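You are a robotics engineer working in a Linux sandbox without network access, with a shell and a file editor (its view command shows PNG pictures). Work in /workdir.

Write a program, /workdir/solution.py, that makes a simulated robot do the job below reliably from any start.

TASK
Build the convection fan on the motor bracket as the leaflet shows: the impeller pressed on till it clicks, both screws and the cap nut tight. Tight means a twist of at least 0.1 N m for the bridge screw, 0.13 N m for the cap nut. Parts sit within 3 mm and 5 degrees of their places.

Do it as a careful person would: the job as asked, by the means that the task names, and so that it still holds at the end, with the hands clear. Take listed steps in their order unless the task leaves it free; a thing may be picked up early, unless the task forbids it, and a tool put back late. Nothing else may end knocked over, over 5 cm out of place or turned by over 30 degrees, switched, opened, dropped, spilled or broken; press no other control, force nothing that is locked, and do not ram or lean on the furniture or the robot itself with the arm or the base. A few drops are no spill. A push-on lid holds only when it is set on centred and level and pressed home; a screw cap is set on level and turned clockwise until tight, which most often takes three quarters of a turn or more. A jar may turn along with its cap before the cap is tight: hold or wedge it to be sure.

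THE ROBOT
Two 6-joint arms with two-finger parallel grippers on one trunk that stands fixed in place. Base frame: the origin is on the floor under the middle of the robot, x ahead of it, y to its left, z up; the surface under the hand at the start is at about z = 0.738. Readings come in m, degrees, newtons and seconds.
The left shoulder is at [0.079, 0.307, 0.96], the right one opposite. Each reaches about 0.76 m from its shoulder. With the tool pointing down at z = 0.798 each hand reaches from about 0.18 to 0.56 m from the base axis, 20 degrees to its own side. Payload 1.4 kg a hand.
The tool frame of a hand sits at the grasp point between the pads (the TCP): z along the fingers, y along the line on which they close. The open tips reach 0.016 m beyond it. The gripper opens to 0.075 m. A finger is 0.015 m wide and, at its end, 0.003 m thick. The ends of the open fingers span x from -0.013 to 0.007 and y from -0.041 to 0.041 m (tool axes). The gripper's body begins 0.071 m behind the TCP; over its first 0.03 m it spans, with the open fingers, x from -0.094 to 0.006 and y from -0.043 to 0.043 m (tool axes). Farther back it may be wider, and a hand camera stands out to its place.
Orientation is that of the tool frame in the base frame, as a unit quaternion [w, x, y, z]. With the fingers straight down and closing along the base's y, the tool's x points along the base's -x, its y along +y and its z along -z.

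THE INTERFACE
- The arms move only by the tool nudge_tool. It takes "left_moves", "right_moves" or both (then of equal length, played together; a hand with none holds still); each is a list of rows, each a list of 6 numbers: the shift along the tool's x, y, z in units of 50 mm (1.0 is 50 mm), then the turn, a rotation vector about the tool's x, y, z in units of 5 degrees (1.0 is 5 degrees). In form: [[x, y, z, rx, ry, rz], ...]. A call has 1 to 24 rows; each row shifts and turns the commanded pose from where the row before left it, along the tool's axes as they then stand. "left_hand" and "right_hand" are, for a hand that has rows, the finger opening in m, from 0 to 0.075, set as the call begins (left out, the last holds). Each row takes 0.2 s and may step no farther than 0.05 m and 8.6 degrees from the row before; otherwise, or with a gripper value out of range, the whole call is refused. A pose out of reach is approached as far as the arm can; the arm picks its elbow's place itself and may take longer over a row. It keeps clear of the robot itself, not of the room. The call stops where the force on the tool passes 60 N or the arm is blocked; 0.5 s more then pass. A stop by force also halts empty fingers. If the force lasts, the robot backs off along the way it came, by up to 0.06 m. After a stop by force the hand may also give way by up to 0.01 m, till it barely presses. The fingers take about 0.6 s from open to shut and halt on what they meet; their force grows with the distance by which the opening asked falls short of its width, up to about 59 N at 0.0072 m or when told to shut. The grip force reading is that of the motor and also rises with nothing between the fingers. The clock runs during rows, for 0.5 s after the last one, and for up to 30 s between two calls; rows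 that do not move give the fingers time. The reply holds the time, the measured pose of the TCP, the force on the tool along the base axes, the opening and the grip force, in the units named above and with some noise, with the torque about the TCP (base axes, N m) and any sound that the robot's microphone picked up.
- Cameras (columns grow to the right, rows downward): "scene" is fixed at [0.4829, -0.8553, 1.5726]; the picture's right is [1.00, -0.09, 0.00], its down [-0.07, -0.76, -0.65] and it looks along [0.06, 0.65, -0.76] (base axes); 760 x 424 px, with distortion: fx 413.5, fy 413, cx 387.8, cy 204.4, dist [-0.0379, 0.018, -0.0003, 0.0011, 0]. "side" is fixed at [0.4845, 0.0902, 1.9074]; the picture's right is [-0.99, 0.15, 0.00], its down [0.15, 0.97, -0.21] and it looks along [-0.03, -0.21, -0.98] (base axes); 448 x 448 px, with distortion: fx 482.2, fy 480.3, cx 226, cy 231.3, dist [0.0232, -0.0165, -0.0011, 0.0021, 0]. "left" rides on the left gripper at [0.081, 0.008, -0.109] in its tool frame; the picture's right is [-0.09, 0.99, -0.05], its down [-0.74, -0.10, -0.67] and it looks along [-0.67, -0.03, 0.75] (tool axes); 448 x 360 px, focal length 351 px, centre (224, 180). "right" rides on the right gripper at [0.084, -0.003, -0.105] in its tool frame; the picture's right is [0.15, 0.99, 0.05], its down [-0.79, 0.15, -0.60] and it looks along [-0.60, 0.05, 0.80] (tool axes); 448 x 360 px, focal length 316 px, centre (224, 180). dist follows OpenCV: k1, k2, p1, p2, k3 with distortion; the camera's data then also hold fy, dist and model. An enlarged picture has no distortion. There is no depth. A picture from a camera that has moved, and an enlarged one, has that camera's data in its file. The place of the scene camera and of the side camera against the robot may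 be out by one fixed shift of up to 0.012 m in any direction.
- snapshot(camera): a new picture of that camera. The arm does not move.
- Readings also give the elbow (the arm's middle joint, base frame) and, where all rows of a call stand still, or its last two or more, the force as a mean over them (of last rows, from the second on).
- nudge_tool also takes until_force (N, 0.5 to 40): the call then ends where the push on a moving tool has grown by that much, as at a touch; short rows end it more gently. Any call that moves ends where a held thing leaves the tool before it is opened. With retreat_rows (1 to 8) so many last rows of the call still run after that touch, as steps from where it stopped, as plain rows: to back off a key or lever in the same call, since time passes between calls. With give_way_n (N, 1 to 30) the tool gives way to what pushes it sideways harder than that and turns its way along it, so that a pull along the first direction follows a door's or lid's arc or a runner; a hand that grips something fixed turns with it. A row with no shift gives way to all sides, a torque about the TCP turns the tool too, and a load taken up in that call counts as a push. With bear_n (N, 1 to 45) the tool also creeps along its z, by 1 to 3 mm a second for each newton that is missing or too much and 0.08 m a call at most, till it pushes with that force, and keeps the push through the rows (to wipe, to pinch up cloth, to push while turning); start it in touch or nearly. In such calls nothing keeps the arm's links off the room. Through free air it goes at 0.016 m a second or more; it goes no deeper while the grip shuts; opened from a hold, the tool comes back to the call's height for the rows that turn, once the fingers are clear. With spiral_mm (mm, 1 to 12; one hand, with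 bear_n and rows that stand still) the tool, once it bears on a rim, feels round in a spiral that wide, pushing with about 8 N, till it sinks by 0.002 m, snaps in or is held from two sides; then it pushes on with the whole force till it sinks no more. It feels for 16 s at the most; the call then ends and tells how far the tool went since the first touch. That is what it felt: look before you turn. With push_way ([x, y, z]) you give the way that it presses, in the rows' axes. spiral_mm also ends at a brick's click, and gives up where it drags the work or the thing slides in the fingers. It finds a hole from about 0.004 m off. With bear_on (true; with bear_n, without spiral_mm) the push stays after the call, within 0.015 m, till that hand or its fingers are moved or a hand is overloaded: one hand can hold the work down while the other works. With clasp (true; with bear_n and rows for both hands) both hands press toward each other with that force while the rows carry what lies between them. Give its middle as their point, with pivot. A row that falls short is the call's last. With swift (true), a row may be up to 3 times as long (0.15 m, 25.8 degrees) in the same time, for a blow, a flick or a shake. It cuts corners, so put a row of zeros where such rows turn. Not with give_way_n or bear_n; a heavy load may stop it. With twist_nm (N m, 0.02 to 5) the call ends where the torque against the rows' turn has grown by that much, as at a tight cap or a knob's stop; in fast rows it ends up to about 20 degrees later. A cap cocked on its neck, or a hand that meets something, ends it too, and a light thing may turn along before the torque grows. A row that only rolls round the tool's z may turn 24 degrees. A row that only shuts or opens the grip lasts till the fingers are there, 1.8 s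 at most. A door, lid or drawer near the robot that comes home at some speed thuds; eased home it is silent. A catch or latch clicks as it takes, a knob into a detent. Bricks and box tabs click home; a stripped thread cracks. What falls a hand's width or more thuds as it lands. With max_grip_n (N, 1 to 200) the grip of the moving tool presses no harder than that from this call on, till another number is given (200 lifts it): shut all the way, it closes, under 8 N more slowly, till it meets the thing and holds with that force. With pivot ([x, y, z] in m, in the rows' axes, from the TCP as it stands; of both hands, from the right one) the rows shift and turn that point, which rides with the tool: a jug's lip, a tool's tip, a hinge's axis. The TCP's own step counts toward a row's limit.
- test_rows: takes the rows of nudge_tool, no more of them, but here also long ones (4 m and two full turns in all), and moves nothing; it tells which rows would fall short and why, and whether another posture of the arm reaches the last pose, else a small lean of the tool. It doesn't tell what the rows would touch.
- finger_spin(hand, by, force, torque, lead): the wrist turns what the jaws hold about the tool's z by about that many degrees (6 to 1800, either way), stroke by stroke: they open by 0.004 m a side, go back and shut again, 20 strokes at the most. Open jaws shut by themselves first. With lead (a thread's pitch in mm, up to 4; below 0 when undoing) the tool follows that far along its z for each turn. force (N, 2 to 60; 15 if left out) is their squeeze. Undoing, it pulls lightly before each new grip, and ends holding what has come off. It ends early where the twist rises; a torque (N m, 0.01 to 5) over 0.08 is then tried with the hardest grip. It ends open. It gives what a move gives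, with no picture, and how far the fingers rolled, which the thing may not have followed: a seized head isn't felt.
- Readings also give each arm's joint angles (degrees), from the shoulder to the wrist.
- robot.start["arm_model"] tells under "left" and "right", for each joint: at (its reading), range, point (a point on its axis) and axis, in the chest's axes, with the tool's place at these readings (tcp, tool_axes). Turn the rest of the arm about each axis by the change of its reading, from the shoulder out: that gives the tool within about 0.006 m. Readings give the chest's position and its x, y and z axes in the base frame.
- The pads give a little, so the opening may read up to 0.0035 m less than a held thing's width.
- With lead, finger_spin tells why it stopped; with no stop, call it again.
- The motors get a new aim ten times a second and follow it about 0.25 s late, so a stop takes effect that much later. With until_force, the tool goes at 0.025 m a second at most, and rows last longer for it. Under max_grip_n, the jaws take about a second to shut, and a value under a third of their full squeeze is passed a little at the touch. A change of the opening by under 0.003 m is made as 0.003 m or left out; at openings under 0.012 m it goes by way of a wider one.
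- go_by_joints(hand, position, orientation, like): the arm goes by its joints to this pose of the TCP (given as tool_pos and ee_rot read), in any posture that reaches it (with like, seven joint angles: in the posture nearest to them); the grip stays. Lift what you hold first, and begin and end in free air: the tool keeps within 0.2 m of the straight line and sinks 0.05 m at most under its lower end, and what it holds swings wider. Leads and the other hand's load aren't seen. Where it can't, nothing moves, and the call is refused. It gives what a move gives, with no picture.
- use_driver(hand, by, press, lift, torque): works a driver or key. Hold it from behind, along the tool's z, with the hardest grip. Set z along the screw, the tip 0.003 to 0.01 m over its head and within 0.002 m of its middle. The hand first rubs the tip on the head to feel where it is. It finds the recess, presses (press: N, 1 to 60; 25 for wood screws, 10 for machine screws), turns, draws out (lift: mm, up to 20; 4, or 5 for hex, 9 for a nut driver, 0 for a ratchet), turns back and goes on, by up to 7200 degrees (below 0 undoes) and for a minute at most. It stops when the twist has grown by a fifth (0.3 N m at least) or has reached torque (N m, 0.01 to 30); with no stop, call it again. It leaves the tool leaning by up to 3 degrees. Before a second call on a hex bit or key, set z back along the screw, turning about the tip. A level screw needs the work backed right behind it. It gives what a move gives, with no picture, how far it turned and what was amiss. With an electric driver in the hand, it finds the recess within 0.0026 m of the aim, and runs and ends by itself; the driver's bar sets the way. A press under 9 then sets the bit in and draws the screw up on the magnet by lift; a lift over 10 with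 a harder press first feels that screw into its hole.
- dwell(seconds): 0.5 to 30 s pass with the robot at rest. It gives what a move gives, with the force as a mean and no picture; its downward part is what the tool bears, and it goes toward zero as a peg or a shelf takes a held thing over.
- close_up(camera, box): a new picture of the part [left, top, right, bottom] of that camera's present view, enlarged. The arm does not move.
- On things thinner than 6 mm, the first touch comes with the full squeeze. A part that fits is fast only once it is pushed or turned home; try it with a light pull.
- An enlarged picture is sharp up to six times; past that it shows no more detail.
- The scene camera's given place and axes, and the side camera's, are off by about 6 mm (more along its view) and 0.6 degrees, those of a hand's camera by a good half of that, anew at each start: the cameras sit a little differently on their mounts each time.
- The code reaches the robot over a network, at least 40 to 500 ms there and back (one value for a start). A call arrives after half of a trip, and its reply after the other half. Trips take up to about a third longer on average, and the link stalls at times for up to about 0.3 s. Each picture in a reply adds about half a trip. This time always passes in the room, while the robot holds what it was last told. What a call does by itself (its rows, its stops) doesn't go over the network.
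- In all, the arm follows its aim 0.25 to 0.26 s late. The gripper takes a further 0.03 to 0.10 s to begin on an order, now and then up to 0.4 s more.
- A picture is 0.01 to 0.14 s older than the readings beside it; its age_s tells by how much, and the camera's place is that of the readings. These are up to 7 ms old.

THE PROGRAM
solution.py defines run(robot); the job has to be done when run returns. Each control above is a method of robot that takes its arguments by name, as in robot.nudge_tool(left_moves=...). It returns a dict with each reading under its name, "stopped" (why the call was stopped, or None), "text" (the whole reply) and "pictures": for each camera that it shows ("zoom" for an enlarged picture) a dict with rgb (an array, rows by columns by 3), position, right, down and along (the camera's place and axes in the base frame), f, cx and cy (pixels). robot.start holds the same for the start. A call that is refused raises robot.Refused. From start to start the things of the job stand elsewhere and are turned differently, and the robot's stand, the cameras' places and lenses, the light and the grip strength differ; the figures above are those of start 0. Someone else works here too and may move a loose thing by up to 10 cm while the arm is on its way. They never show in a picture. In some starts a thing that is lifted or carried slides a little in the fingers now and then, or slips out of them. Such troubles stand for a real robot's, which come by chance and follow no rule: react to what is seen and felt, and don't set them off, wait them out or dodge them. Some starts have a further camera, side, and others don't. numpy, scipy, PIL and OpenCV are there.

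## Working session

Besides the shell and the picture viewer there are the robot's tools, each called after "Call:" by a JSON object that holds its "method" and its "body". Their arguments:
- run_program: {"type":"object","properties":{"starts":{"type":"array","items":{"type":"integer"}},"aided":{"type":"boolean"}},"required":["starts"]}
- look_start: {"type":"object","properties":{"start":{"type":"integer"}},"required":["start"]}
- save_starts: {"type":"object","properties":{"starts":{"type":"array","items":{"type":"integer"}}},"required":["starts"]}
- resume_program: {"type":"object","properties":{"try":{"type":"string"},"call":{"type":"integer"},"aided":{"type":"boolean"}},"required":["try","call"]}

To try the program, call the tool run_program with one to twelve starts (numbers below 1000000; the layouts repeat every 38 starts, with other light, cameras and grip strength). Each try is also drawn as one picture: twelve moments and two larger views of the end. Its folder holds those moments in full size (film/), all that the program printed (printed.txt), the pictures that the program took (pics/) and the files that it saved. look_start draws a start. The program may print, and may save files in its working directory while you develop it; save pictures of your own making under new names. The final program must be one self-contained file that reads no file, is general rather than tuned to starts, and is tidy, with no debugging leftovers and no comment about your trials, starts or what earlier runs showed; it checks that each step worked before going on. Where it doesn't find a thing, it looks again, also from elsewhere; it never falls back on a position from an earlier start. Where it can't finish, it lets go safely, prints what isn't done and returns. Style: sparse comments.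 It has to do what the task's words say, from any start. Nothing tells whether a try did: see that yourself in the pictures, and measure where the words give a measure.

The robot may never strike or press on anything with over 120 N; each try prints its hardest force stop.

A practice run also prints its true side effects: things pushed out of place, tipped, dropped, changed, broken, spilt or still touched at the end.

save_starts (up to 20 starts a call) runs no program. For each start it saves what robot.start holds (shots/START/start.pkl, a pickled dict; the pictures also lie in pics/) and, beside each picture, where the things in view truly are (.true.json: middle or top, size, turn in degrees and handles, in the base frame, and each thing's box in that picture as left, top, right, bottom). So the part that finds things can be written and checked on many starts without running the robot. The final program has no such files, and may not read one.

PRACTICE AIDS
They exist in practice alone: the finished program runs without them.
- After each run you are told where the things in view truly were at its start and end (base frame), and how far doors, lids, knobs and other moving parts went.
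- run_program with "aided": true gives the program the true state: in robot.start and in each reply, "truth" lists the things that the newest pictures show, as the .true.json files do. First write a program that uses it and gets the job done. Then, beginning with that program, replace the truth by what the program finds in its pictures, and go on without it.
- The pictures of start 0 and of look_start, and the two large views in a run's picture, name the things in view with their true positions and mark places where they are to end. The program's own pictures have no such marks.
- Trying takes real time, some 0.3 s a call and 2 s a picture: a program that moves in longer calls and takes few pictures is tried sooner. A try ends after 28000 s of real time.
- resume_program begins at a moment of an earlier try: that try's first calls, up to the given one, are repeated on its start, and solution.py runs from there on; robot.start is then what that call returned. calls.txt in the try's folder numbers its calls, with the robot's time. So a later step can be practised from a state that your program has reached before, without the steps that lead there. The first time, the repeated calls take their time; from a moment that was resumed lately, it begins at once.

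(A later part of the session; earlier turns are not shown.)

```bash
cd /workdir && cat src/l_job.py && cat src/i_plan.py
```

```text
# ---------------------------------------------------------------- the job

PLATE = np.array([0.08, 0.055])
DETOUR = {'rotor': 3.5, 'impeller': 2.5}


class Builder(Finder):
    """Goes through the leaflet, and finds a way on when a step goes wrong."""

    def __init__(self, robot):
        super().__init__(robot)
        self.seats, self.site, self.builder, self.touched = leaflet(), None, None, False
        self.bad_sites, self.prepared, self.sought = [], set(), set()

    def loose(self, kind=None):
        seated = [seat.part for seat in self.seats]
        return [thing for thing in self.things
                if thing not in seated and thing.kind not in ('bracket', 'rest') and kind in (None, thing.kind)]

    def carrier(self):
        return next((arm for arm in self.arms if arm.held), None)

    def outlook(self, thing):
        """A plan for a part as the fan will stand when its turn comes."""
        turn = max(k for k, seat in enumerate(self.seats) if seat.kind == thing.kind)
        earlier = [('bracket', np.zeros(3))] + [(seat.kind, seat.place) for seat in self.seats[:turn] if seat.kind != thing.kind]
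        gone = [other for other in self.things if other.kind in dict(earlier)]
        return Plan(self, thing, self.seats[turn].target(self.site), gone,
                    [apply(self.site, SKINS[kind] + place) for kind, place in earlier])

    def shift(self, thing, later, limit=np.inf, depth=0):
        """Moves a part to a handier place, or first what is in its way. Tells whether anything was moved."""
        plan = Plan(self, thing, None)
        holds = plan.some_holds()
        least = holds[0].cost if holds else np.inf
        if limit > 7 and least > 5 and self.unblock(thing, depth):
            return True
        if (not holds or least > 6.5 and thing.size < 0.02) and depth == 0 and thing.parent is self.top and any(
                self.draw(thing, brush) for brush in ([0] if holds else [0, 0.04, 0.06])):
            return True
        _, hold, T = plan.halfway(holds, later, self.builder, limit)
        say('halfway', thing.kind, len(holds), _, limit)
        if hold:
            self.pick(hold)
            self.set_down(hold.arm, T)
        return hold is not None

    def unblock(self, thing, depth=0):
        """Moves one of the parts away that leave the fingers no room at this one."""
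        tree = cKDTree(thing.points())
        gaps = {other: tree.query(other.points())[0].min() for other in self.loose() if other is not thing}
        near = [other for other in sorted(gaps, key=gaps.get)[:4] if gaps[other] < 0.15 and depth < 2]
        for group in itertools.chain(*(itertools.combinations(near, n) for n in (1, 2))):
            holds = Plan(self, thing, None, group).some_holds()
            if holds and holds[0].cost < 4.5 and any(self.shift(other, self.outlook(other), depth=depth + 1) for other in group):
                return True
        return False

    def dislodge(self, thing):
        """Looks again at a part that no plan can take, and every other time slides it a little, if it is small."""
        self.examine(None, thing)
        self.doubts[thing] += 1
        if self.doubts[thing] % 2 == 0 and thing.parent is self.top and thing.size < 0.02:
            self.draw(thing, 0)

    def put_aside(self, arm):
        thing, hold = arm.held, arm.hold
        plan = Plan(self, thing, None)
        hold.grip, hold.space, hold.cost = inv(thing.local()), plan.spaces[arm], 0
        T = self.site if thing.kind == 'bracket' else plan.halfway([hold], self.outlook(thing), self.builder)[2]
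        self.set_down(arm, plan.anyhow(hold) if T is None else T)

    def sites(self, bracket):
        """Poses for the bracket at which one arm can build the fan and the other can help, the best first."""
        parts = [(thing, thing.points()[::1 + len(thing.skin) // 60, :2]) for thing in self.loose()]
        fixed = np.vstack([self.clutter] + [rest.points() for rest in self.known('rest')])
        low, tall = (cKDTree(np.vstack([fixed[fixed[:, 2] > self.level() + z, :2], [9, 9]])) for z in (0, 0.11))
        plate = np.array(list(itertools.product(*(np.linspace(-half, half, 9) for half in PLATE), [0])))

        def cost(T, arm, moved):
            place, floor = T[:2, 3], apply(T, plate)[:, :2]
            helper = norm(place - arm.partner.base[:2])
            total = ((max(abs(norm(place - arm.base[:2]) - 0.38) - 0.025, 0) / 0.014) ** 2 + (max(helper - 0.42, 0) / 0.13) ** 2
                     + (wrap(yaw_of(T) - bearing(place - arm.base[:2]) - np.pi / 2, np.pi) / (18 * DEG)) ** 2
                     + 150 * max(0.17 - tall.query(place)[0], 0) + 100 * max(helper - 0.66, 0))
            if total > 9 or moved and (low.query(floor)[0].min() < 0.014 or self.inland(floor).min() < 6 * MM):
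                return np.inf
            for thing, points in parts:
                total += 0.5 * DETOUR.get(thing.kind, 2) * (
                    (moved and (abs((points - place) @ T[:2, :2]) - PLATE).max(1).min() < 0.012)
                    or 0.5 * (helper > 0.44 and norm(points[0] - arm.base[:2]) > 0.6))
            return total + moved * (1.5 + 2 * norm(place - bracket.place()[:2]))
        options = [(bracket.pose(), arm, False) for arm in self.arms]
        for arm, radius, inward, askew in itertools.product(
                self.arms, np.arange(0.33, 0.44, 0.01), np.arange(0, 66, 1.5) * DEG, np.arange(-30, 31, 10) * DEG):
            heading = inward * arm.mirror
            place = (arm.base + rot(UP * heading)[:, 0] * radius)[:2]
            options.append((yawed(heading + np.pi / 2 + askew, [*place, self.level()]), arm, True))
        costs = [cost(*option) for option in options]
        for k in np.argsort(costs):
            if costs[k] < np.inf and all(norm(options[k][0][:2, 3] - bad) > 0.025 for bad in self.bad_sites * options[k][2]):
                say('site', costs[k], costs[:2], options[k][0][:2, 3], yaw_of(options[k][0]) / DEG, options[k][1].side, options[k][2])
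                yield options[k]

    def place_bracket(self):
        """One move toward having the bracket where the arms can work on it. Tells when it is there."""
        if self.carrier():
            return self.put_aside(self.carrier())
        if not self.known('bracket') and not self.search('bracket'):
            raise Trouble('the bracket is not to be found')
        bracket = self.mounted['bracket'] = self.known('bracket')[0]
        for self.site, self.builder, moved in itertools.islice(self.sites(bracket), 12):
            if not moved:
                self.examine(None, bracket)
                return True
            gaps = {thing: (abs(apply(inv(self.site), thing.points())[:, :2]) - PLATE).max(1).min() for thing in self.loose()}
            crowd = [thing for thing in gaps if gaps[thing] < 7 * MM]
            target = Target([self.site, self.site @ yawed(np.pi)])
            hold = Plan(self, bracket, target, crowd).direct(bracket.pose(), 9)[1]
            if hold and not crowd:
                self.site = target.best(hold.space, hold.grip, hold.width)[1]
                self.pick(hold)
                return self.set_down(hold.arm, self.site)
            if hold and any(self.shift(thing, self.outlook(thing)) for thing in crowd):
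                return False
            if not Plan(self, bracket, None).some_holds() and self.unblock(bracket):
                return False
            self.bad_sites.append(self.site[:2, 3])
        raise Trouble('the bracket cannot be brought within reach')

    def prepare(self):
        """Moves one part that the growing fan would put out of reach. Tells when there is none."""
        if self.carrier():
            return self.put_aside(self.carrier())
        for thing in [thing for thing in self.loose() if thing not in self.prepared]:
            later = self.outlook(thing)
            if thing.parent is not self.top and self.shift(thing, later):
                return False
            if later.direct(thing.pose(), 4)[1] is None:
                costs = [min([hold.cost for hold in plan.some_holds()], default=HOPELESS)
                         for plan in (Plan(self, thing, None), later)]
                say('prepare', thing.kind, costs)
                if costs[1] >= min(costs[0] + 1.5, HOPELESS) and self.shift(thing, later):
                    return False
            self.prepared.add(thing)
        return True

    def fill(self, seat):
        """One move toward having the part in its seat. Tells when it is there."""
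        arm, self.site = self.carrier(), self.mounted['bracket'].pose()
        self.touched = bool(arm or seat.part)
        if arm:
            _, goal, short = seat.target(self.site).best(Space(self, arm), inv(arm.held.local()), arm.hold.width, 2)
            arm.hold.tries += 1
            if arm.held.kind != seat.kind or goal is None or arm.hold.blind or arm.hold.tries > 2 + (seat.kind != 'screw'):
                return self.put_aside(arm)
            self.mount(arm, seat, goal, short)
        elif not seat.part:
            if not self.loose(seat.kind) and not self.search(seat.kind):
                raise Trouble(f'the {seat.kind} is not to be found')
            plans = [Plan(self, thing, seat.target(self.site)) for thing in self.loose(seat.kind)]
            plans = [plan for plan in plans if plan.thing.parent is not self.top] or plans
            options = sorted(((*plan.direct(plan.thing.pose(), HOPELESS), plan) for plan in plans), key=lambda option: option[0])
            cost, hold, _ = options[0]
            say('PLAN', seat.kind, cost)
            if not any(cost > 3 and self.shift(plan.thing, plan, cost - DETOUR.get(seat.kind, 2)) for _, _, plan in options):
                if hold is None:
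                    self.dislodge(plans[0].thing)
                    raise Trouble(f'the {seat.kind} cannot be taken where it lies')
                self.pick(hold)
        else:
            if seat.kind in THREADS:
                self.tighten(seat, self.builder.partner)
                print(f'The {seat.kind} is turned home, with a twist of {max(seat.twists[-3:]):.2f} N m.')
            seat.done = True
        return seat.done

    def lose(self, thing):
        self.last_seen[thing.kind] = thing.place(thing.middle)
        self.things.remove(thing)
        self.sought.discard(thing.kind)
        for seat in self.seats:
            if seat.part is thing:
                seat.clear()

    def recover(self, trouble):
        """Takes stock after a trouble: what has left the fingers or its place has to be found anew."""
        lost, begun = getattr(trouble, 'thing', None), self.seats[0].part is not None
        for arm in self.arms:
            self.belief.fade(arm.offset, 1, np.eye(6) * (0.15 * DEG) ** 2)
            if arm.held:
                arm.read(self.robot.dwell(seconds=1.0))
            if arm.holding() and arm.held is lost:
                arm.hold.blind, lost = True, None
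            elif arm.held and not arm.holding():
                lost, arm.held = arm.held, None
                arm.drag.carry(0)
        if lost in self.things and not (begun and lost.kind == 'bracket'):
            self.lose(lost)
        for arm in sorted(self.arms, key=lambda arm: arm.busy):
            if not arm.parked:
                arm.relax()
                if arm.shut and not arm.held:
                    arm.grip(arm.width + 9 * MM)
                with suppress(Hindered):
                    self.withdraw(arm, 0.05 * arm.busy, 0.03 * self.touched)
                arm.busy = False
                if arm.partner.busy:
                    self.park(arm)
        if self.touched and not self.regain() and not self.carrier():
            raise Trouble('the fan cannot be made out')

    def gather(self):
        """Searches once for each part that has gone missing, so that the hands know what lies where."""
        for kind in [kind for kind in self.missing() if kind not in self.sought]:
            self.sought.add(kind)
            while self.missing()[kind] and self.search(kind, kind not in self.last_seen):
                pass

    def persist(self, move, *arguments):
        """Repeats a move until it tells that its goal is reached."""
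        troubles, pending = [], None
        for _ in range(40):
            try:
                CHECKPOINT(self, pending)
                if pending:
                    self.recover(pending)
                    pending = None
                if not self.carrier() and move != self.finish:
                    self.gather()
                if move(*arguments):
                    return
            except (Trouble, self.robot.Refused) as trouble:
                say('TROUBLE', trouble, tr(getattr(getattr(trouble, 'thing', None), 'kind', None)))
                pending = trouble
                troubles.append(str(trouble))
                if troubles.count(str(trouble)) > 8:
                    raise
                print(f'Trying again: {trouble}.')
        raise Trouble('too many moves were in vain')

    def build(self):
        if self.shore is None:
            self.survey()
        if not self.seats[0].part:
            self.persist(self.place_bracket)
            self.persist(self.prepare)
        for seat in self.seats:
            if not seat.done:
                self.persist(self.fill, seat)

    def finish(self):
        """Sets down what is still held and takes the hands away."""
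        if self.carrier():
            return self.put_aside(self.carrier())
        for arm in sorted(self.arms, key=lambda arm: arm.busy):
            self.park(arm)
        return True


def run(robot):
    builder = Builder(robot)
    try:
        builder.build()
        print('The fan is built.')
    except Exception as trouble:
        print(f'Stopped: {trouble}. Not done:', ', '.join(seat.kind for seat in builder.seats if not seat.done))
    try:
        builder.persist(builder.finish)
    except (Trouble, robot.Refused) as trouble:
        print(f'The hands could not be taken clear: {trouble}')

# ---------------------------------------------------------------- planning

PAD, TIP = UP * 10.5 * MM, UP * 16.3 * MM
TILTS = np.array([-32, -25, -18, -9, 0, 8, 16, 24, 32, 39, 45, 50, 53, 56]) * DEG
TURNS = np.arange(24) * 15 * DEG
RELEASE = 7 * MM
HOPELESS = 14.0


def upright(T):
    return T[2, 2] > 0.8


def headstand(thing):
    return thing.kind == 'screw' and thing.pose()[2, 2] < -0.9


def tips(T, width):
    """The height of the lowest corner of the fingertips."""
    return apply(T, [(x, side * (width / 2 + 2.7 * MM), TIP[2]) for x in (-5.1 * MM, 6 * MM) for side in (1, -1)])[:, 2].min()


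def closing_ways(kind, T):
    """The styles of grip for a part at T, each with a bearing along which the jaws close."""
    if kind in KEYED:
        return [(style, bearing(T[:3, style.axis]) + style.turn + turn) for style in GRIPS[kind] for turn in TURNS[::12]]
    if kind == 'nut' and not upright(T):
        return list(itertools.product(GRIPS[kind], bearing(T[:3, 1]) + TURNS[::12]))
    if abs(T[2, 2]) > 0.8:
        return list(itertools.product(GRIPS[kind], yaw_of(T) + TURNS[::{'disc': 4, 'nut': 2}.get(kind, 1)]))
    length = SKINS[kind][:, 2].max() / MM
    if kind == 'rotor':
        more = [style._replace(lean=lean * DEG, cost=style.cost + 0.5) for style in GRIPS[kind][:2] for lean in (-28, 28)]
    else:
        more = [Style(0, length / 2, length, 0, 1.5, axis=2)] + [Style(0, 3.5, 6, 0, 2.5)] * (kind == 'screw')
    ways = [(style, bearing(T[:3, 2]) + turn) for style in GRIPS[kind] + more for turn in TURNS[6 * (style.axis != 2)::12]]
    return ways + [(ASLANT, way + turn) for _, way in ways for turn in (-30 * DEG, 30 * DEG) if kind == 'screw']


class Hold:
    """One way for an arm to take a thing that stands at T."""

    def __init__(self, space, thing, T, style, way, tilt):
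        self.space, self.arm, self.thing, self.style, self.tilt = space, space.arm, thing, style, tilt
        self.spot, self.width = rot(UP * style.turn) @ [style.x, 0, style.z] * MM, style.width * MM
        pad = apply(T, self.spot)
        bottom = T[2, 3] + (style.floor * MM if upright(T) else (thing.skin @ T[2, :3]).min() - 1.3 * MM)
        self.tool = pose(pad, rot(T[:3, 2] * style.lean) @ hand_axes(way - np.pi / 2, tilt)) @ pose(-PAD)
        self.tool[2, 3] += max(0, bottom + 2.5 * MM - tips(self.tool, self.width))
        self.floor, self.grip = tips(self.tool, self.width) - 0.8 * MM, inv(T) @ self.tool
        self.key = (self.arm.side, style, tilt, *self.grip[2, :3].round(1),
                    round(wrap(way - yaw_of(T) + 1), 2) * (SYMMETRY.get(thing.kind, 0) > 3))
        self.cost = style.cost + 0.5 * (tilt / (45 * DEG)) ** 2
        self.checked, self.room, self.opening, self.back = False, 0, None, None
        self.blind, self.tries = style == ASLANT, 0

    def check(self):
        """Adds what reach and room cost, and settles the opening and the way in."""
        if not self.checked:
            self.checked = True
            q = self.arm.joints(self.tool)
            self.cost += awkwardness(q)
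            if self.cost < np.inf:
                self.room = min(self.clearance(), self.space.link_room(q))
                self.cost += tightness(self.room)
            if self.cost < np.inf and not self.in_sight(0.025):
                self.cost += 1.5
        return self.cost

    def in_sight(self, distance):
        middle = apply(self.tool @ inv(self.grip), self.thing.middle)
        return self.thing.size > 0.025 or self.space.sight(pose(self.back * distance) @ self.tool, middle)

    def clearance(self):
        own = apply(inv(self.grip), self.thing.skin)
        wide = own[(abs(own[:, 1]) > self.width / 2 + 1.5 * MM) & (apply(self.tool, own)[:, 2] > self.floor)]
        room = min(self.space.hand_room(self.tool, self.width, self.floor), self.arm.distance(own, 0)[1].min() + 2 * MM)
        if room < MM:
            return room
        points = np.vstack([wide, self.space.near(self.tool, self.floor)])
        gaps = np.array([2.5, 4, 6, 9]) * MM
        rooms = np.minimum.accumulate([self.arm.distance(points, self.width + 2 * gap)[0].min(initial=FAR) for gap in gaps])
        best = np.minimum(rooms, gaps).argmax()
        self.opening = self.width + 2 * gaps[best]
        ways = []
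        for back in (-self.tool[:3, 2], (UP - self.tool[:3, 2]) / 2, UP):
            if slack(self.arm.joints(pose(back * 0.045) @ self.tool)) > DEG:
                ways.append((min(self.space.hand_room(pose(back * d) @ self.tool, self.opening, self.floor)
                                 for d in (0.008, 0.018, 0.03, 0.045)), back))
                if ways[-1][0] > min(rooms[best], 6 * MM):
                    break
        way_room, self.back = max(ways, key=lambda way: way[0], default=(0, None))
        return min(room, rooms[best], gaps[best] + MM, way_room)


class Target:
    """Poses at any of which a thing is to end, coming down from `rise` above; it may be let go `short` of them."""

    def __init__(self, poses, rise=0.03, easy_tilt=np.pi, short=0.0):
        self.poses, self.rise, self.easy_tilt, self.short, self.costs = poses, rise, easy_tilt, short, {}

    def best(self, space, grip, width, leeway=0.0):
        """The cost, the pose and the height of release that suit a thing held in this way."""
        tilt = (angle_between((self.poses[0] @ grip)[:3, 2], -UP) / self.easy_tilt) ** 2
        best, options = (np.inf, None, 0), []

        def cramp(room):
            return tightness(room + leeway * MM, 4 * MM) + 70 * max(0.012 - room, 0)
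        for T in self.poses if tilt < HOPELESS and abs((self.poses[0] @ grip)[2, 1]) < 0.6 else []:
            cost = awkwardness(space.arm.joints(pose(UP * self.rise) @ T @ grip), leeway)
            if cost < np.inf:
                options.append(((cost + awkwardness(space.arm.joints(T @ grip), leeway)) / 2 + tilt, T))
        for cost, T in sorted(options, key=lambda option: option[0]):
            room = space.link_room(space.arm.joints(T @ grip))
            heights = [*np.arange(self.rise, self.short, -0.015), *np.linspace(self.short, 0, int(self.short / 0.003) + 1)]
            for height in heights:
                if cost + cramp(room) >= best[0]:
                    break
                tool = pose(UP * height) @ T @ grip
                floor = tips(tool, width) + MM
                room = min(room, space.hand_room(tool, width, floor), space.hand_room(tool, width + RELEASE, floor))
                total = cost + cramp(room) + 100 * height
                if height <= self.short and total < best[0]:
                    best = total, T, height
        return best

    def cost(self, hold):
        if hold.key not in self.costs:
            self.costs[hold.key] = self.best(hold.space, hold.grip, hold.width)[0]
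        return self.costs[hold.key]


class Plan:
    """Works out how to take one thing to a target."""

    def __init__(self, bench, thing, target, without=(), extra=()):
        self.bench, self.thing, self.target = bench, thing, target
        self.spaces = {arm: Space(bench, arm, (thing, *without), extra) for arm in bench.arms}

    def holds(self, T):
        holds = []
        for arm, space in self.spaces.items():
            reach = norm((apply(T, self.thing.middle) - arm.base)[:2])
            for (style, way), tilt in itertools.product(closing_ways(self.thing.kind, T), TILTS):
                roll = wrap(way - np.pi / 2 - bearing(T[:3, 3] - arm.base))
                if abs(roll) < 125 * DEG and reach < 0.57 + (0.3 * np.sin(tilt) - 0.04) * np.cos(roll) + 0.2 * abs(style.lean):
                    hold = Hold(space, self.thing, T, style, way, tilt)
                    hold.cost += 0.1 * roll ** 2 + 2 * sum(
                        norm(untwist(inv(tool) @ hold.tool) / deviations(20, 20, 25, 25)) < 1 for tool in self.bench.failed)
                    holds.append(hold)
        return holds

    def direct(self, T, limit=np.inf):
        """The cheapest hold that takes the thing from T to the target, with its cost."""
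        best = None
        onward = [(hold, self.target.cost(hold)) for hold in self.holds(T) if hold.cost < limit and not hold.blind]
        for hold, cost in sorted(onward, key=lambda pair: pair[0].cost + pair[1]):
            if hold.cost + cost + 0.15 >= limit:
                break
            if hold.check() + cost < limit:
                best, limit = hold, hold.cost + cost
        return (limit, best) if best else (np.inf, None)

    def some_holds(self):
        """A few good and unlike holds for the thing as it stands."""
        chosen = []
        holds = [hold for hold in self.holds(self.thing.pose()) if not headstand(self.thing) or not -0.4 < hold.tilt < 0.7]
        for hold in sorted(holds, key=Hold.check):
            like = [other for other in chosen if other.arm is hold.arm]
            if hold.cost < np.inf and len(like) < 6 and all(
                    norm(untwist(inv(other.tool) @ hold.tool)[3:]) > (22 if upright(self.thing.pose()) else 12) * DEG
                    for other in like):
                chosen.append(hold)
        return chosen

    def resting(self):
        """The attitudes in which the thing may be laid down."""
        T, kind = self.thing.pose(), self.thing.kind
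        if headstand(self.thing):  # leaning so far, it topples on to its side
            return [pose(UP * 0.011, rot([0, 112 * DEG, 0])) @ yawed(turn) for turn in TURNS]
        if kind in LYING and (kind == 'screw' or T[2, 2] < 0.7):
            return [np.eye(4)] * (kind in (*RINGS, 'nut')) + [LYING[kind]]
        return [np.eye(4)]

    def spots(self, later, builder):
        """Free places on the bench, the handiest first, each with a cost."""
        grid = np.array(list(itertools.product(np.arange(0.24, 0.68, 0.01), np.arange(-0.6, 0.6, 0.01))))
        radius = norm((self.thing.skin - self.thing.middle) @ self.resting()[-1][:2, :3].T, axis=1).max()
        room = cKDTree(np.vstack([plan.spaces[builder].points[:, :2] for plan in (self, later)])).query(grid)[0] - radius
        edge = self.bench.inland(grid) - radius
        cost = (15 * np.maximum(abs(norm(grid - builder.base[:2], axis=1) - 0.37) - 0.06, 0)
                + 50 * np.maximum(0.04 - room, 0) + 30 * np.maximum(0.04 - edge, 0)
                + norm(grid - self.thing.place()[:2], axis=1))
        cost[(room < 0.008) | (edge < 0.003)] = np.inf
        while cost.min() < np.inf:
            k = cost.argmin()
            yield cost[k], np.append(grid[k], self.bench.level())
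            cost[norm(grid - grid[k], axis=1) < 0.035] = np.inf

    def halfway(self, holds, later, builder, limit=np.inf):
        """The cheapest hold and resting pose from which a later plan gets the thing on, with the whole cost."""
        best, tried = (limit, None, None), 0
        for spot_cost, spot in itertools.islice(self.spots(later, builder), 200 if holds else 0):
            if tried >= (8 if best[0] < HOPELESS else 25) or spot_cost + holds[0].cost > best[0]:
                break
            reached = False
            for attitude in self.resting():
                centred = pose(-apply(attitude, self.thing.middle) * [1, 1, 0]) @ attitude
                poses = [yawed(turn, spot) @ centred for turn in TURNS]
                alike = SYMMETRY.get(self.thing.kind, 0) < 3 and upright(attitude)
                for group in [poses] if alike else [[T] for T in poses[::2]]:
                    down = Target(group)
                    cost, hold = min(((hold.cost + down.cost(hold) + spot_cost, hold) for hold in holds),
                                     key=lambda pair: pair[0])
                    reached |= cost < np.inf
                    T = down.best(hold.space, hold.grip, hold.width)[1] if cost < best[0] else None
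                    if T is not None:
                        cost += min(later.direct(T, best[0] - cost)[0], HOPELESS + 3 * spot_cost)
                        if cost < best[0]:
                            best = cost, hold, T
            tried += reached
        return best

    def anyhow(self, hold):
        """A pose in which a thing that sits awry in the fingers can be let go on the bench, to fall over there."""
        for _, spot in self.spots(self, hold.arm):
            T = pose(spot, hand_axes(bearing(spot - hold.arm.base))) @ inv(hold.grip)
            T[2, 3] += spot[2] - apply(T, self.thing.skin)[:, 2].min()
            if Target([T]).cost(hold) < np.inf:
                return T
        raise Trouble(f'there is no place to set the {self.thing.kind} down')
```

```bash
cd /workdir && cat src/f_arm.py && cat src/h_space.py
```

```text
# ---------------------------------------------------------------- arms

STILL = [0.0] * 6
ROW = np.repeat([0.05, 5 * DEG], 3)
WOBBLE = deviations(0.7, 0.7, 0.15, 0.15)
SAG = np.array([0, 0.4, 0.1, 1.3, 1.4, 0]) * DEG
LASH = np.array([0.13, 0.06, 0.02, 0.04, 0.1, 0.06]) * DEG
RATTLE = np.array([0.08, 0.04, 0.03, 0.04, 0.06, 0.04]) * DEG
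STIFFNESS = np.array([80, 80, 80, 10, 10, 10])
FRICTION = np.array([0.42, 0, 0, 0.72, 0.72, 0.72]) * DEG
LOADED_FRICTION = np.array([0, 1.1, 1.0, 1.2, 1.2, 0]) * DEG
UNEVEN = np.array([0.06, 0.13, 0.18, 0.14, 0.08, 0.08, 0.04, 0.08, 0.1, 0.1, 0.06, 0.06]) * DEG


class Hindered(Trouble):
    """The arm would leave its reach, or meet the robot itself."""


def camera_pose(picture):
    U, _, V = np.linalg.svd(np.array([picture['right'], picture['down'], picture['along']], float).T)
    return pose(picture['position'], U @ V)


class Drag(Belief):
    """Learns how far the command has to run ahead of each joint, against friction and the weight in the hand."""

    def __init__(self):
        super().__init__()
        self.lasting, self.local, self.weight = self.add(UNEVEN + 0.03 * DEG), self.add(UNEVEN), self.add([0])

    def lead(self, load, lever, way):
        bias, band = (self.x[self.lasting] + self.x[self.local]).reshape(2, 6)
        return bias + way * (band + FRICTION + LOADED_FRICTION * abs(load)) + self.x[self.weight] * lever / STIFFNESS

    def carry(self, weight):
        self.fade(self.weight, 0, (0.45 * weight) ** 2)
        self.x[self.weight] = weight


class Arm:
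    """Moves one arm by its joints, makes up for their friction and tells where the tool truly is."""
    busy, parked, shut, partner = False, False, False, None

    def __init__(self, robot, side, belief):
        self.robot, self.side, self.belief, self.drag = robot, side, belief, Drag()
        self.mirror = 1 if side == 'right' else -1
        model = robot.start['arm_model'][side]
        self.base = np.array(model['point'][0]) * [1, 1, 0] + robot.start['chest position']
        self.q, self.play, self.held, self.hold = self.angles(model['at']), np.zeros(6), None, None
        self.offset = belief.add(np.array([0.5, 0.7, 0.6, 3, 2.5, 2.5]) * DEG)
        self.sag = belief.add(np.array([0, 0.3, 0.4, 0.5, 0.8, 0.1]) * DEG)
        self.stand = belief.add(deviations(14, 12, 0.8, 0.1))
        self.wobble, self.rattle = belief.add(WOBBLE), belief.add(RATTLE)
        trimmed = pose(self.base + [0.35, 0, -0.08], hand_axes(0))
        self.settle(inverse(trimmed, self.base))
        belief.learn(lambda: (self.pose() - trimmed)[:3, 3], self.slots(), np.eye(3) / (2.5 * MM) ** 2)
        self.read(robot.start)
        self.aim, self.heard = forward(self.q, self.base), ''
        tool = pose(robot.start[side + '_tool_pos'], (np.array(model['tool_axes']) @ robot.start['chest axes']).T)
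        lens = robot.start['pictures'][side]
        self.mount, self.field = twist(untwist(inv(tool) @ camera_pose(lens))), np.array([lens['cx'], lens['cy']]) / lens['f']
        self.camera = Frame(belief, self, self.mount, deviations(2.5, 4.5, 0.4, 0.4))
        eye = self.mount[:3, 3] / MM
        cube = apply(pose(eye, self.mount[:3, :3]), list(itertools.product((-12, 12), (-12, 12), (-24, 0))))
        boom = [(x, eye[1] + y, eye[2] + z) for x in (-20, eye[0]) for y in (-8, 8) for z in (-16, -3)]
        self.hulls = HAND_HULLS + [Hull(cube), Hull(boom)]
        self.corners = np.vstack([hull.corners for hull in self.hulls])

    def angles(self, j):
        return np.array([self.mirror * j[0], j[1], j[3] - 90, j[4], self.mirror * (j[5] - 90), self.mirror * j[6]]) * DEG

    def read(self, reply):
        self.reply = reply
        q = self.angles(reply[self.side + '_joint angles'])
        T = forward(q, self.base)
        R = Rotation.from_quat(np.roll(reply[self.side + '_ee_rot'], -1)).as_matrix()
        miss = untwist(pose(reply[self.side + '_tool_pos'] - T[:3, 3], R @ T[:3, :3].T))
        weight = np.array([17, 17, 17, 1, 1, 1])
        J = jacobian(q, self.base) * weight[:, None]
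        self.settle(q + solve(J.T @ J + np.eye(6), J.T @ (miss * weight)))
        self.width, self.torque = reply[self.side + '_grip_width'], reply[self.side + '_wrist_torque'][2]

    def settle(self, q):
        step, self.q = q - self.q, q
        self.play = np.clip(self.play + np.where(abs(step) > 0.1 * DEG, step / (0.1 * DEG), 0), -1, 1)
        self.load = self.loads(q)[0]
        keep = np.exp(-abs(step).max() / (40 * DEG))
        self.belief.fade(self.wobble, keep, np.diag(WOBBLE ** 2) * (1 - keep ** 2))
        self.drag.fade(self.drag.local, keep, np.diag(UNEVEN ** 2) * (1 - keep ** 2))
        self.shake(np.exp(-abs(step).max() / (3 * DEG)))

    def shake(self, keep=0.0, size=1.0):
        self.belief.fade(self.rattle, keep, np.diag((size * RATTLE) ** 2) * (1 - keep ** 2))

    def loads(self, q):
        """How heavily gravity loads each joint, and the joints' levers to the fingertips."""
        places, axes, T = chain(q, self.base)
        arms = apply(T, [(-0.04, 0, -0.12), (0, 0, 0.012)])[:, None] - places
        hand, tips = axes[:, 0] * arms[..., 1] - axes[:, 1] * arms[..., 0]
        return -(hand + tips * self.drag.x[self.drag.weight] / 16) / 0.3, tips

    def error(self, load):
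        return self.belief.x[self.offset] + self.belief.x[self.rattle] - LASH * self.play + (self.belief.x[self.sag] + SAG) * load

    def root(self):
        x = self.belief.x[self.stand]
        return pose(self.base + x[:3], rot(x[3:]))

    def pose(self, q=None):
        q = self.q + self.error(self.load) if q is None else q + self.error(self.loads(q)[0])
        return self.root() @ forward(q, np.zeros(3)) @ twist(self.belief.x[self.wobble])

    def slots(self):
        return self.offset + self.sag + self.stand + self.wobble + self.rattle

    def joints(self, T):
        """The joint readings at which the tool is truly at T."""
        q = inverse(inv(self.root()) @ T @ twist(-self.belief.x[self.wobble]), np.zeros(3))
        return q - self.error(self.loads(q - self.belief.x[self.offset])[0])

    def command(self, q, way=0, push=0):
        """The joint command under which joints that move this way arrive at q, with that push downward."""
        load, lever = self.loads(q)
        lead = self.drag.lead(load, lever, way) - push * lever / STIFFNESS
        return np.clip(q + lead, LOWEST - 1.5 * DEG, HIGHEST + 2 * DEG)

    def rows_to(self, q):
        start, goal = self.aim, forward(q, self.base)
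        x = untwist(inv(start) @ goal)
        rows, n = [], int(max(norm(x[:3]) / 0.048, norm(x[3:]) / (8.3 * DEG))) + 1
        for k in range(n):
            row = untwist(inv(self.aim) @ between(start, goal, (k + 1) / n))
            self.aim = self.aim @ twist(row)
            rows.append((row / ROW).tolist())
        return rows

    def send(self, rows, opening=None, **options):
        """Plays rows. Tells whether they ran to their end; a stop that was not asked for is trouble."""
        if opening is not None:
            options[self.side + '_hand'], self.shut = float(np.clip(opening, 0, 0.075)), opening == 0
        for k in range(0, len(rows), 24):
            reply = self.robot.nudge_tool(**{self.side + '_moves': rows[k:k + 24]}, **options)
            options.pop(self.side + '_hand', None)
            self.read(reply)
            self.heard += ' '.join(line for line in reply['text'].split('\n') if line.startswith('heard'))
            if reply['stopped'] or 'out of reach' in reply['text']:
                self.resume()
                if not reply['stopped']:
                    raise Hindered(f'the {self.side} arm cannot go on that way')
                if 'torque' in reply['stopped'] or 'left the tool' in reply['stopped'] and not self.held:
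                    return False
                raise Trouble(f'the {self.side} arm was {reply["stopped"].split(";")[0]}')
        return True

    def follow(self, route, opening=None, rest=1, free=True, push=0, **options):
        """Goes through a list of joint readings, a row or more for each. If hindered, it goes some way back."""
        rows, last, way, run = [], self.q, np.zeros(6), np.zeros(6)
        trail, least = np.array([self.q, *route]), (0.1 if len(route) > 1 else 0.02) * DEG
        for k, q in enumerate(route):
            ahead = route[min(k + 1, len(route) - 1)] - last
            ahead = np.where(abs(ahead) > 0.2 * DEG, ahead, route[-1] - last)
            turned = np.where(abs(ahead) > least, np.sign(ahead), way)
            run = np.where(turned == way, run, 0) + abs(q - last)
            way = turned
            if k == 0:
                rows += self.rows_to(self.command(last, 0.8 * way))
            command = self.command(q + LASH * (way - self.play) * abs(way), way, push)
            rows += self.rows_to(command)
            last = q
        try:
            ended = self.send(rows + [STILL] * rest, opening, **options)
        except Hindered:
            passed = trail[:norm(trail - self.q, axis=1).argmin()]
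            self.send([row for q in passed[:-6:-1] for row in self.rows_to(self.command(q))])
            raise
        if ended and free and rest:
            loads = self.loads(last)
            self.drag.learn(lambda: self.drag.lead(*loads, way) - command + self.q, list(range(len(self.drag.x))),
                            np.diag((run > (0.7 * DEG if len(route) > 1 else least)) / (0.14 * DEG) ** 2))
        return ended

    def trim(self, point, goal, tolerance, yaw=None, lower=True, tries=8):
        """Brings a point of the tool to the goal by wrist and shoulder; without `lower`, all but the shoulder's part."""
        for _ in range(tries):
            T, J, step = self.pose(), jacobian(self.q, self.base, point), np.zeros(6)
            miss = np.append(goal - apply(T, point), 0 if yaw is None else wrap(yaw - bearing(T[:3, 1])))
            step[[1, 3, 4, 5]] = solve(np.vstack([J[:3], np.eye(6)[5] if yaw is None else J[5]])[:, [1, 3, 4, 5]], miss)
            rates = J[:3] if lower else J[:2] - np.outer(J[:2, 1], J[2] / J[2, 1])
            effect = abs(step) * (norm(rates, axis=0) + (yaw is not None) * 0.026 * abs(J[5]))
            say('  trim', effect[[1, 3, 4, 5]] * np.sign(step[[1, 3, 4, 5]]) / MM)
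            if effect.max() < tolerance:
                break
            self.follow([np.clip(self.q + step * (effect >= tolerance), LOWEST, HIGHEST)])

    def downward(self, point):
        """The shoulder's turn that lowers a point of the tool by a metre, and the way that the point goes with it."""
        way = jacobian(self.q, self.base, point)[:3, 1]
        return np.eye(6)[1] / -way[2], way / -way[2]

    def rise(self, height, step):
        route = [self.q]
        line = self.line(self.pose(), pose(UP * height) @ self.pose(), step)
        for q in line:
            route.append(q if slack(q) > 0 else lifted(route[-1], height / len(line)))
        self.follow(route[1:])

    def line(self, start, goal, step=0.02):
        x = untwist(inv(start) @ goal)
        n = int(max(norm(x[:3]) / step, norm(x[3:]) / (6 * DEG))) + 1
        return [self.joints(between(start, goal, (k + 1) / n)) for k in range(n)]

    def go(self, goal, step=0.01, **options):
        route = self.line(self.pose(), goal, step)
        if min(map(slack, route)) < min(slack(self.q), 0) - 1.5 * DEG:
            raise Trouble(f'the {self.side} arm cannot reach that far')
        self.follow(route, **options)

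    def aim_at(self, T):
        """Commands a pose outright, so that the errors of many rows do not add up."""
        turn = np.roll(Rotation.from_matrix(T[:3, :3]).as_quat(), 1)
        try:
            self.read(self.robot.go_by_joints(hand=self.side, position=T[:3, 3].tolist(), orientation=turn.tolist()))
            self.aim = T
        except self.robot.Refused:
            say('REFUSED')
            self.read(self.robot.nudge_tool(**{self.side + '_moves': self.rows_to(inverse(T, self.base))}))

    def relax(self):
        """Takes all strain off the joints where they stand."""
        self.aim_at(forward(self.command(self.q), self.base))

    def resume(self):
        """A stop sets the commands of both arms to where they are, and so lets them sag."""
        other, wanted = self.partner, self.partner.aim
        self.aim, other.aim = forward(self.q, self.base), forward(other.q, other.base)
        self.relax()
        other.aim_at(wanted)

    def grip(self, opening, wait=2):
        self.send(self.rows_to(self.command(self.q)) + [STILL] * wait, opening)

    def holding(self):
        return self.held is not None and self.width > max(self.hold.width - 7 * MM, 2 * MM)

    def balls(self, q):
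        """Centres and radii of balls round the arm's links, and then round the hand."""
        places, axes, T = chain(q, self.base)
        links = [places[k] + share * (places[k + 1] - places[k]) for k in (1, 2) for share in (0.25, 0.5, 0.75, 1)]
        hand = apply(T, [(-0.045, 0, -0.1), self.mount[:3, 3], (-0.02, 0, -0.025)])
        wrist = [places[4], places[4] - 0.055 * axes[4]]
        return np.vstack([links, wrist, hand]), np.array([55, 55, 55, 60, 60, 55, 50, 50, 50, 52, 70, 35, 55]) * MM

    def surface(self, q):
        """Points on the links and on the shut hand."""
        centres, radii = self.balls(q)
        ways = np.array([way for way in itertools.product((-1, 0, 1), repeat=3) if any(way)])
        links = centres[:-3, None] + radii[:-3, None, None] * ways / norm(ways, axis=1)[:, None]
        hand = np.vstack([np.linspace(a, b, 7) for hull in self.hulls + FINGER_HULLS
                          for a, b in itertools.combinations(hull.corners, 2)])
        return np.vstack([*links, apply(self.pose(q), np.vstack([hand, hand * [1, -1, 1]]))])

    def distance(self, points, width):
        """How far points in the tool's frame are from the fingers, and from the rest of the hand."""
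        folded = points.copy()
        folded[:, 1] = abs(points[:, 1]) - width / 2
        return (np.min([hull.distance(folded) for hull in FINGER_HULLS], 0),
                np.min([hull.distance(points) for hull in self.hulls], 0))

    def hides(self, eye, points, own):
        hidden = np.zeros(len(points), bool)
        if not own:
            rays = points - eye
            for centre, radius in list(zip(*self.balls(self.q)))[:-3]:
                share = (rays @ (centre - eye) / (rays ** 2).sum(1)).clip(0, 1)
                hidden |= norm(eye + share[:, None] * rays - centre, axis=1) < radius
        T = inv(self.pose())
        eye, points = apply(T, eye), apply(T, points)
        hidden |= covered(HAND_HULLS if own else self.hulls, eye, points, 3 * MM)
        shift = np.array([0, self.width / 2, 0])
        for flip in ([1, 1, 1], [1, -1, 1]):
            hidden |= covered(FINGER_HULLS, eye * flip - shift, points * flip - shift, (0.2 if own else 1.5) * MM)
        return hidden


# ---------------------------------------------------------------- free space

FAR = 0.025


class Blocked(Trouble):
    """No way has room enough."""


def body_distance(points, base):
    shelf = np.maximum(points[:, 0] - 0.18, points[:, 2] - 0.86)
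    return np.minimum(shelf, norm(points[:, :2] - base[:2], axis=1) - 0.09)


def awkwardness(q, leeway=0.0):
    room = slack(q) / DEG + leeway
    return np.inf if room < 3 else 0.15 * max(0, 9 - room) + 0.15 * q[5] ** 2 + 0.8 * q[4] ** 2


def tightness(room, wanted=6 * MM):
    return np.inf if room < 1.2 * MM else 6 * max(0, 1 - room / wanted) ** 2


class Space:
    """What an arm has to keep clear of."""

    def __init__(self, bench, arm, without=(), extra=()):
        self.arm, self.level = arm, bench.level()
        things = [thing for thing in bench.things if thing not in without and thing is not arm.held]
        arms = [arm.partner.surface(arm.partner.q)] if arm.partner.busy else []
        self.points = np.vstack([bench.clutter, *extra, *arms] + [thing.points() for thing in things])
        self.tree = cKDTree(self.points)

    def near(self, T, floor=-np.inf):
        """The points near the hand and above a floor, in the tool's frame."""
        p = apply(inv(T), self.points)
        return p[(abs(p - (0, 0, -0.09)) < (0.145, 0.09, 0.135)).all(1) & (self.points[:, 2] > floor)]

    def hand_room(self, T, width, floor=-np.inf):
        corners = apply(T, self.arm.corners)
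        return np.concatenate([*self.arm.distance(self.near(T, floor), width), corners[:, 2] - self.level - 3 * MM,
                               body_distance(corners, self.arm.base), [FAR]]).min()

    def link_room(self, q):
        centres, radii = self.arm.balls(q)
        return (np.minimum(self.tree.query(centres, distance_upper_bound=0.1)[0], centres[:, 2] - self.level) - radii)[:-3].min()

    def room(self, q, width):
        T = self.arm.pose(q)
        tips = apply(T, [(0, width / 2, 0.016), (0, -width / 2, 0.016)])
        room = min(self.hand_room(T, width), self.link_room(q), tips[:, 2].min() - self.level)
        if self.arm.held:
            load = apply(T @ self.arm.held.local(), self.arm.held.skin[::1 + len(self.arm.held.skin) // 250])
            load[:, 2] -= self.arm.held.weight * MM
            room = min(room, self.tree.query(load, distance_upper_bound=FAR)[0].min(),
                       load[:, 2].min() - self.level, body_distance(load, self.arm.base).min())
        return room

    def cost(self, T, floor, wanted):
        """How awkward and how cramped it is to have the shut hand at T."""
        q = self.arm.joints(T)
        cost = awkwardness(q)
        return cost + tightness(min(self.hand_room(T, 0, floor), self.link_room(q)), wanted) if cost < np.inf else cost

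    def sight(self, T, point):
        """Whether the hand's camera sees a point with the tool at T."""
        camera = T @ self.arm.mount
        seen = apply(inv(camera), point)
        ray = np.linspace(point, camera[:3, 3], 60)[int(0.9 / norm(seen)):]
        return (abs(seen[:2]) + 3 * MM < seen[2] * self.arm.field).all() and (
            self.tree.query(ray, distance_upper_bound=3 * MM)[0] > 1).all()

    def raised(self, q, height):
        """Stops on the way straight up to a height."""
        rise = height - forward(q, self.arm.base)[2, 3]
        return [lifted(q, part) for part in np.linspace(0, rise, 1 + max(0, int(np.ceil(rise / 0.055))))[1:]]

    def detours(self, start, goal):
        yield []
        low = min(forward(q, self.arm.base)[2, 3] for q in (start, goal))
        for rise in (0.03, 0.06, 0.09, 0.12, 0.15, 0.19, 0.24):
            yield self.raised(start, low + rise) + self.raised(goal, low + rise)[::-1]
        for height, rise in itertools.product((0.2, 0.28), (0.05, 0.12, 0.2)):
            hub = inverse(pose([0.3, 0, self.level + height], hand_axes(0, 15 * DEG)), self.arm.base * UP)
            hubs = [np.concatenate([q[:1], hub[1:5], q[5:] / 2]) for q in (start, goal)]
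            yield self.raised(start, low + rise) + hubs + self.raised(goal, low + rise)[::-1]

    def steps(self, stops):
        route = []
        for a, b in zip(stops, stops[1:]):
            x = untwist(inv(forward(a, self.arm.base)) @ forward(b, self.arm.base))
            n = int(np.ceil(max(norm(x[:3]) / 0.028, norm(x[3:]) / (7 * DEG), abs(b - a).max() / (8 * DEG)) - 1e-6))
            route += [a + (b - a) * (k + 1) / n for k in range(n)]
        before = ([stops[0]] * 2 + route)[-2]
        return route[:-1] + [before + (stops[-1] - before) * share for share in (0.6, 0.9, 1)]

    def soundings(self, route, width):
        """Places along a route with the room at each; the less room, the closer together."""
        room = 0
        for a, b in zip([self.arm.q] + route, route):
            x = untwist(inv(forward(a, self.arm.base)) @ forward(b, self.arm.base))
            length, share = norm(x[:3]) + 0.06 * norm(x[3:]) + 1e-9, 0
            while share < 1:
                share = min(1, share + (max(room, 0) + 5 * MM) / length)
                q = a + share * (b - a)
                room = self.room(q, width)
                yield self.arm.pose(q)[:3, 3], room

    def route(self, goal, width):
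        """Joint readings that lead to the goal by the lowest way that has room."""
        ends = [(self.arm.pose(q)[:3, 3], self.room(q, width)) for q in (self.arm.q, goal)]
        least = min(4 * MM, min(room for _, room in ends) - 2 * MM)
        best, best_lack = None, np.inf
        for detour in self.detours(self.arm.q, goal):
            route, lack = self.steps([self.arm.q, *detour, goal]), 0
            for place, room in self.soundings(route, width):
                wanted = min(0.02, *(end_room - 2 * MM + 0.2 * norm(place - end) for end, end_room in ends))
                lack = max(lack, wanted - room) if room > least else np.inf
                if lack >= best_lack - MM:
                    break
            else:
                best, best_lack = route, lack
            if best_lack < MM:
                break
        if best is None:
            raise Blocked(f'the {self.arm.side} arm finds no free way')
        return best
```

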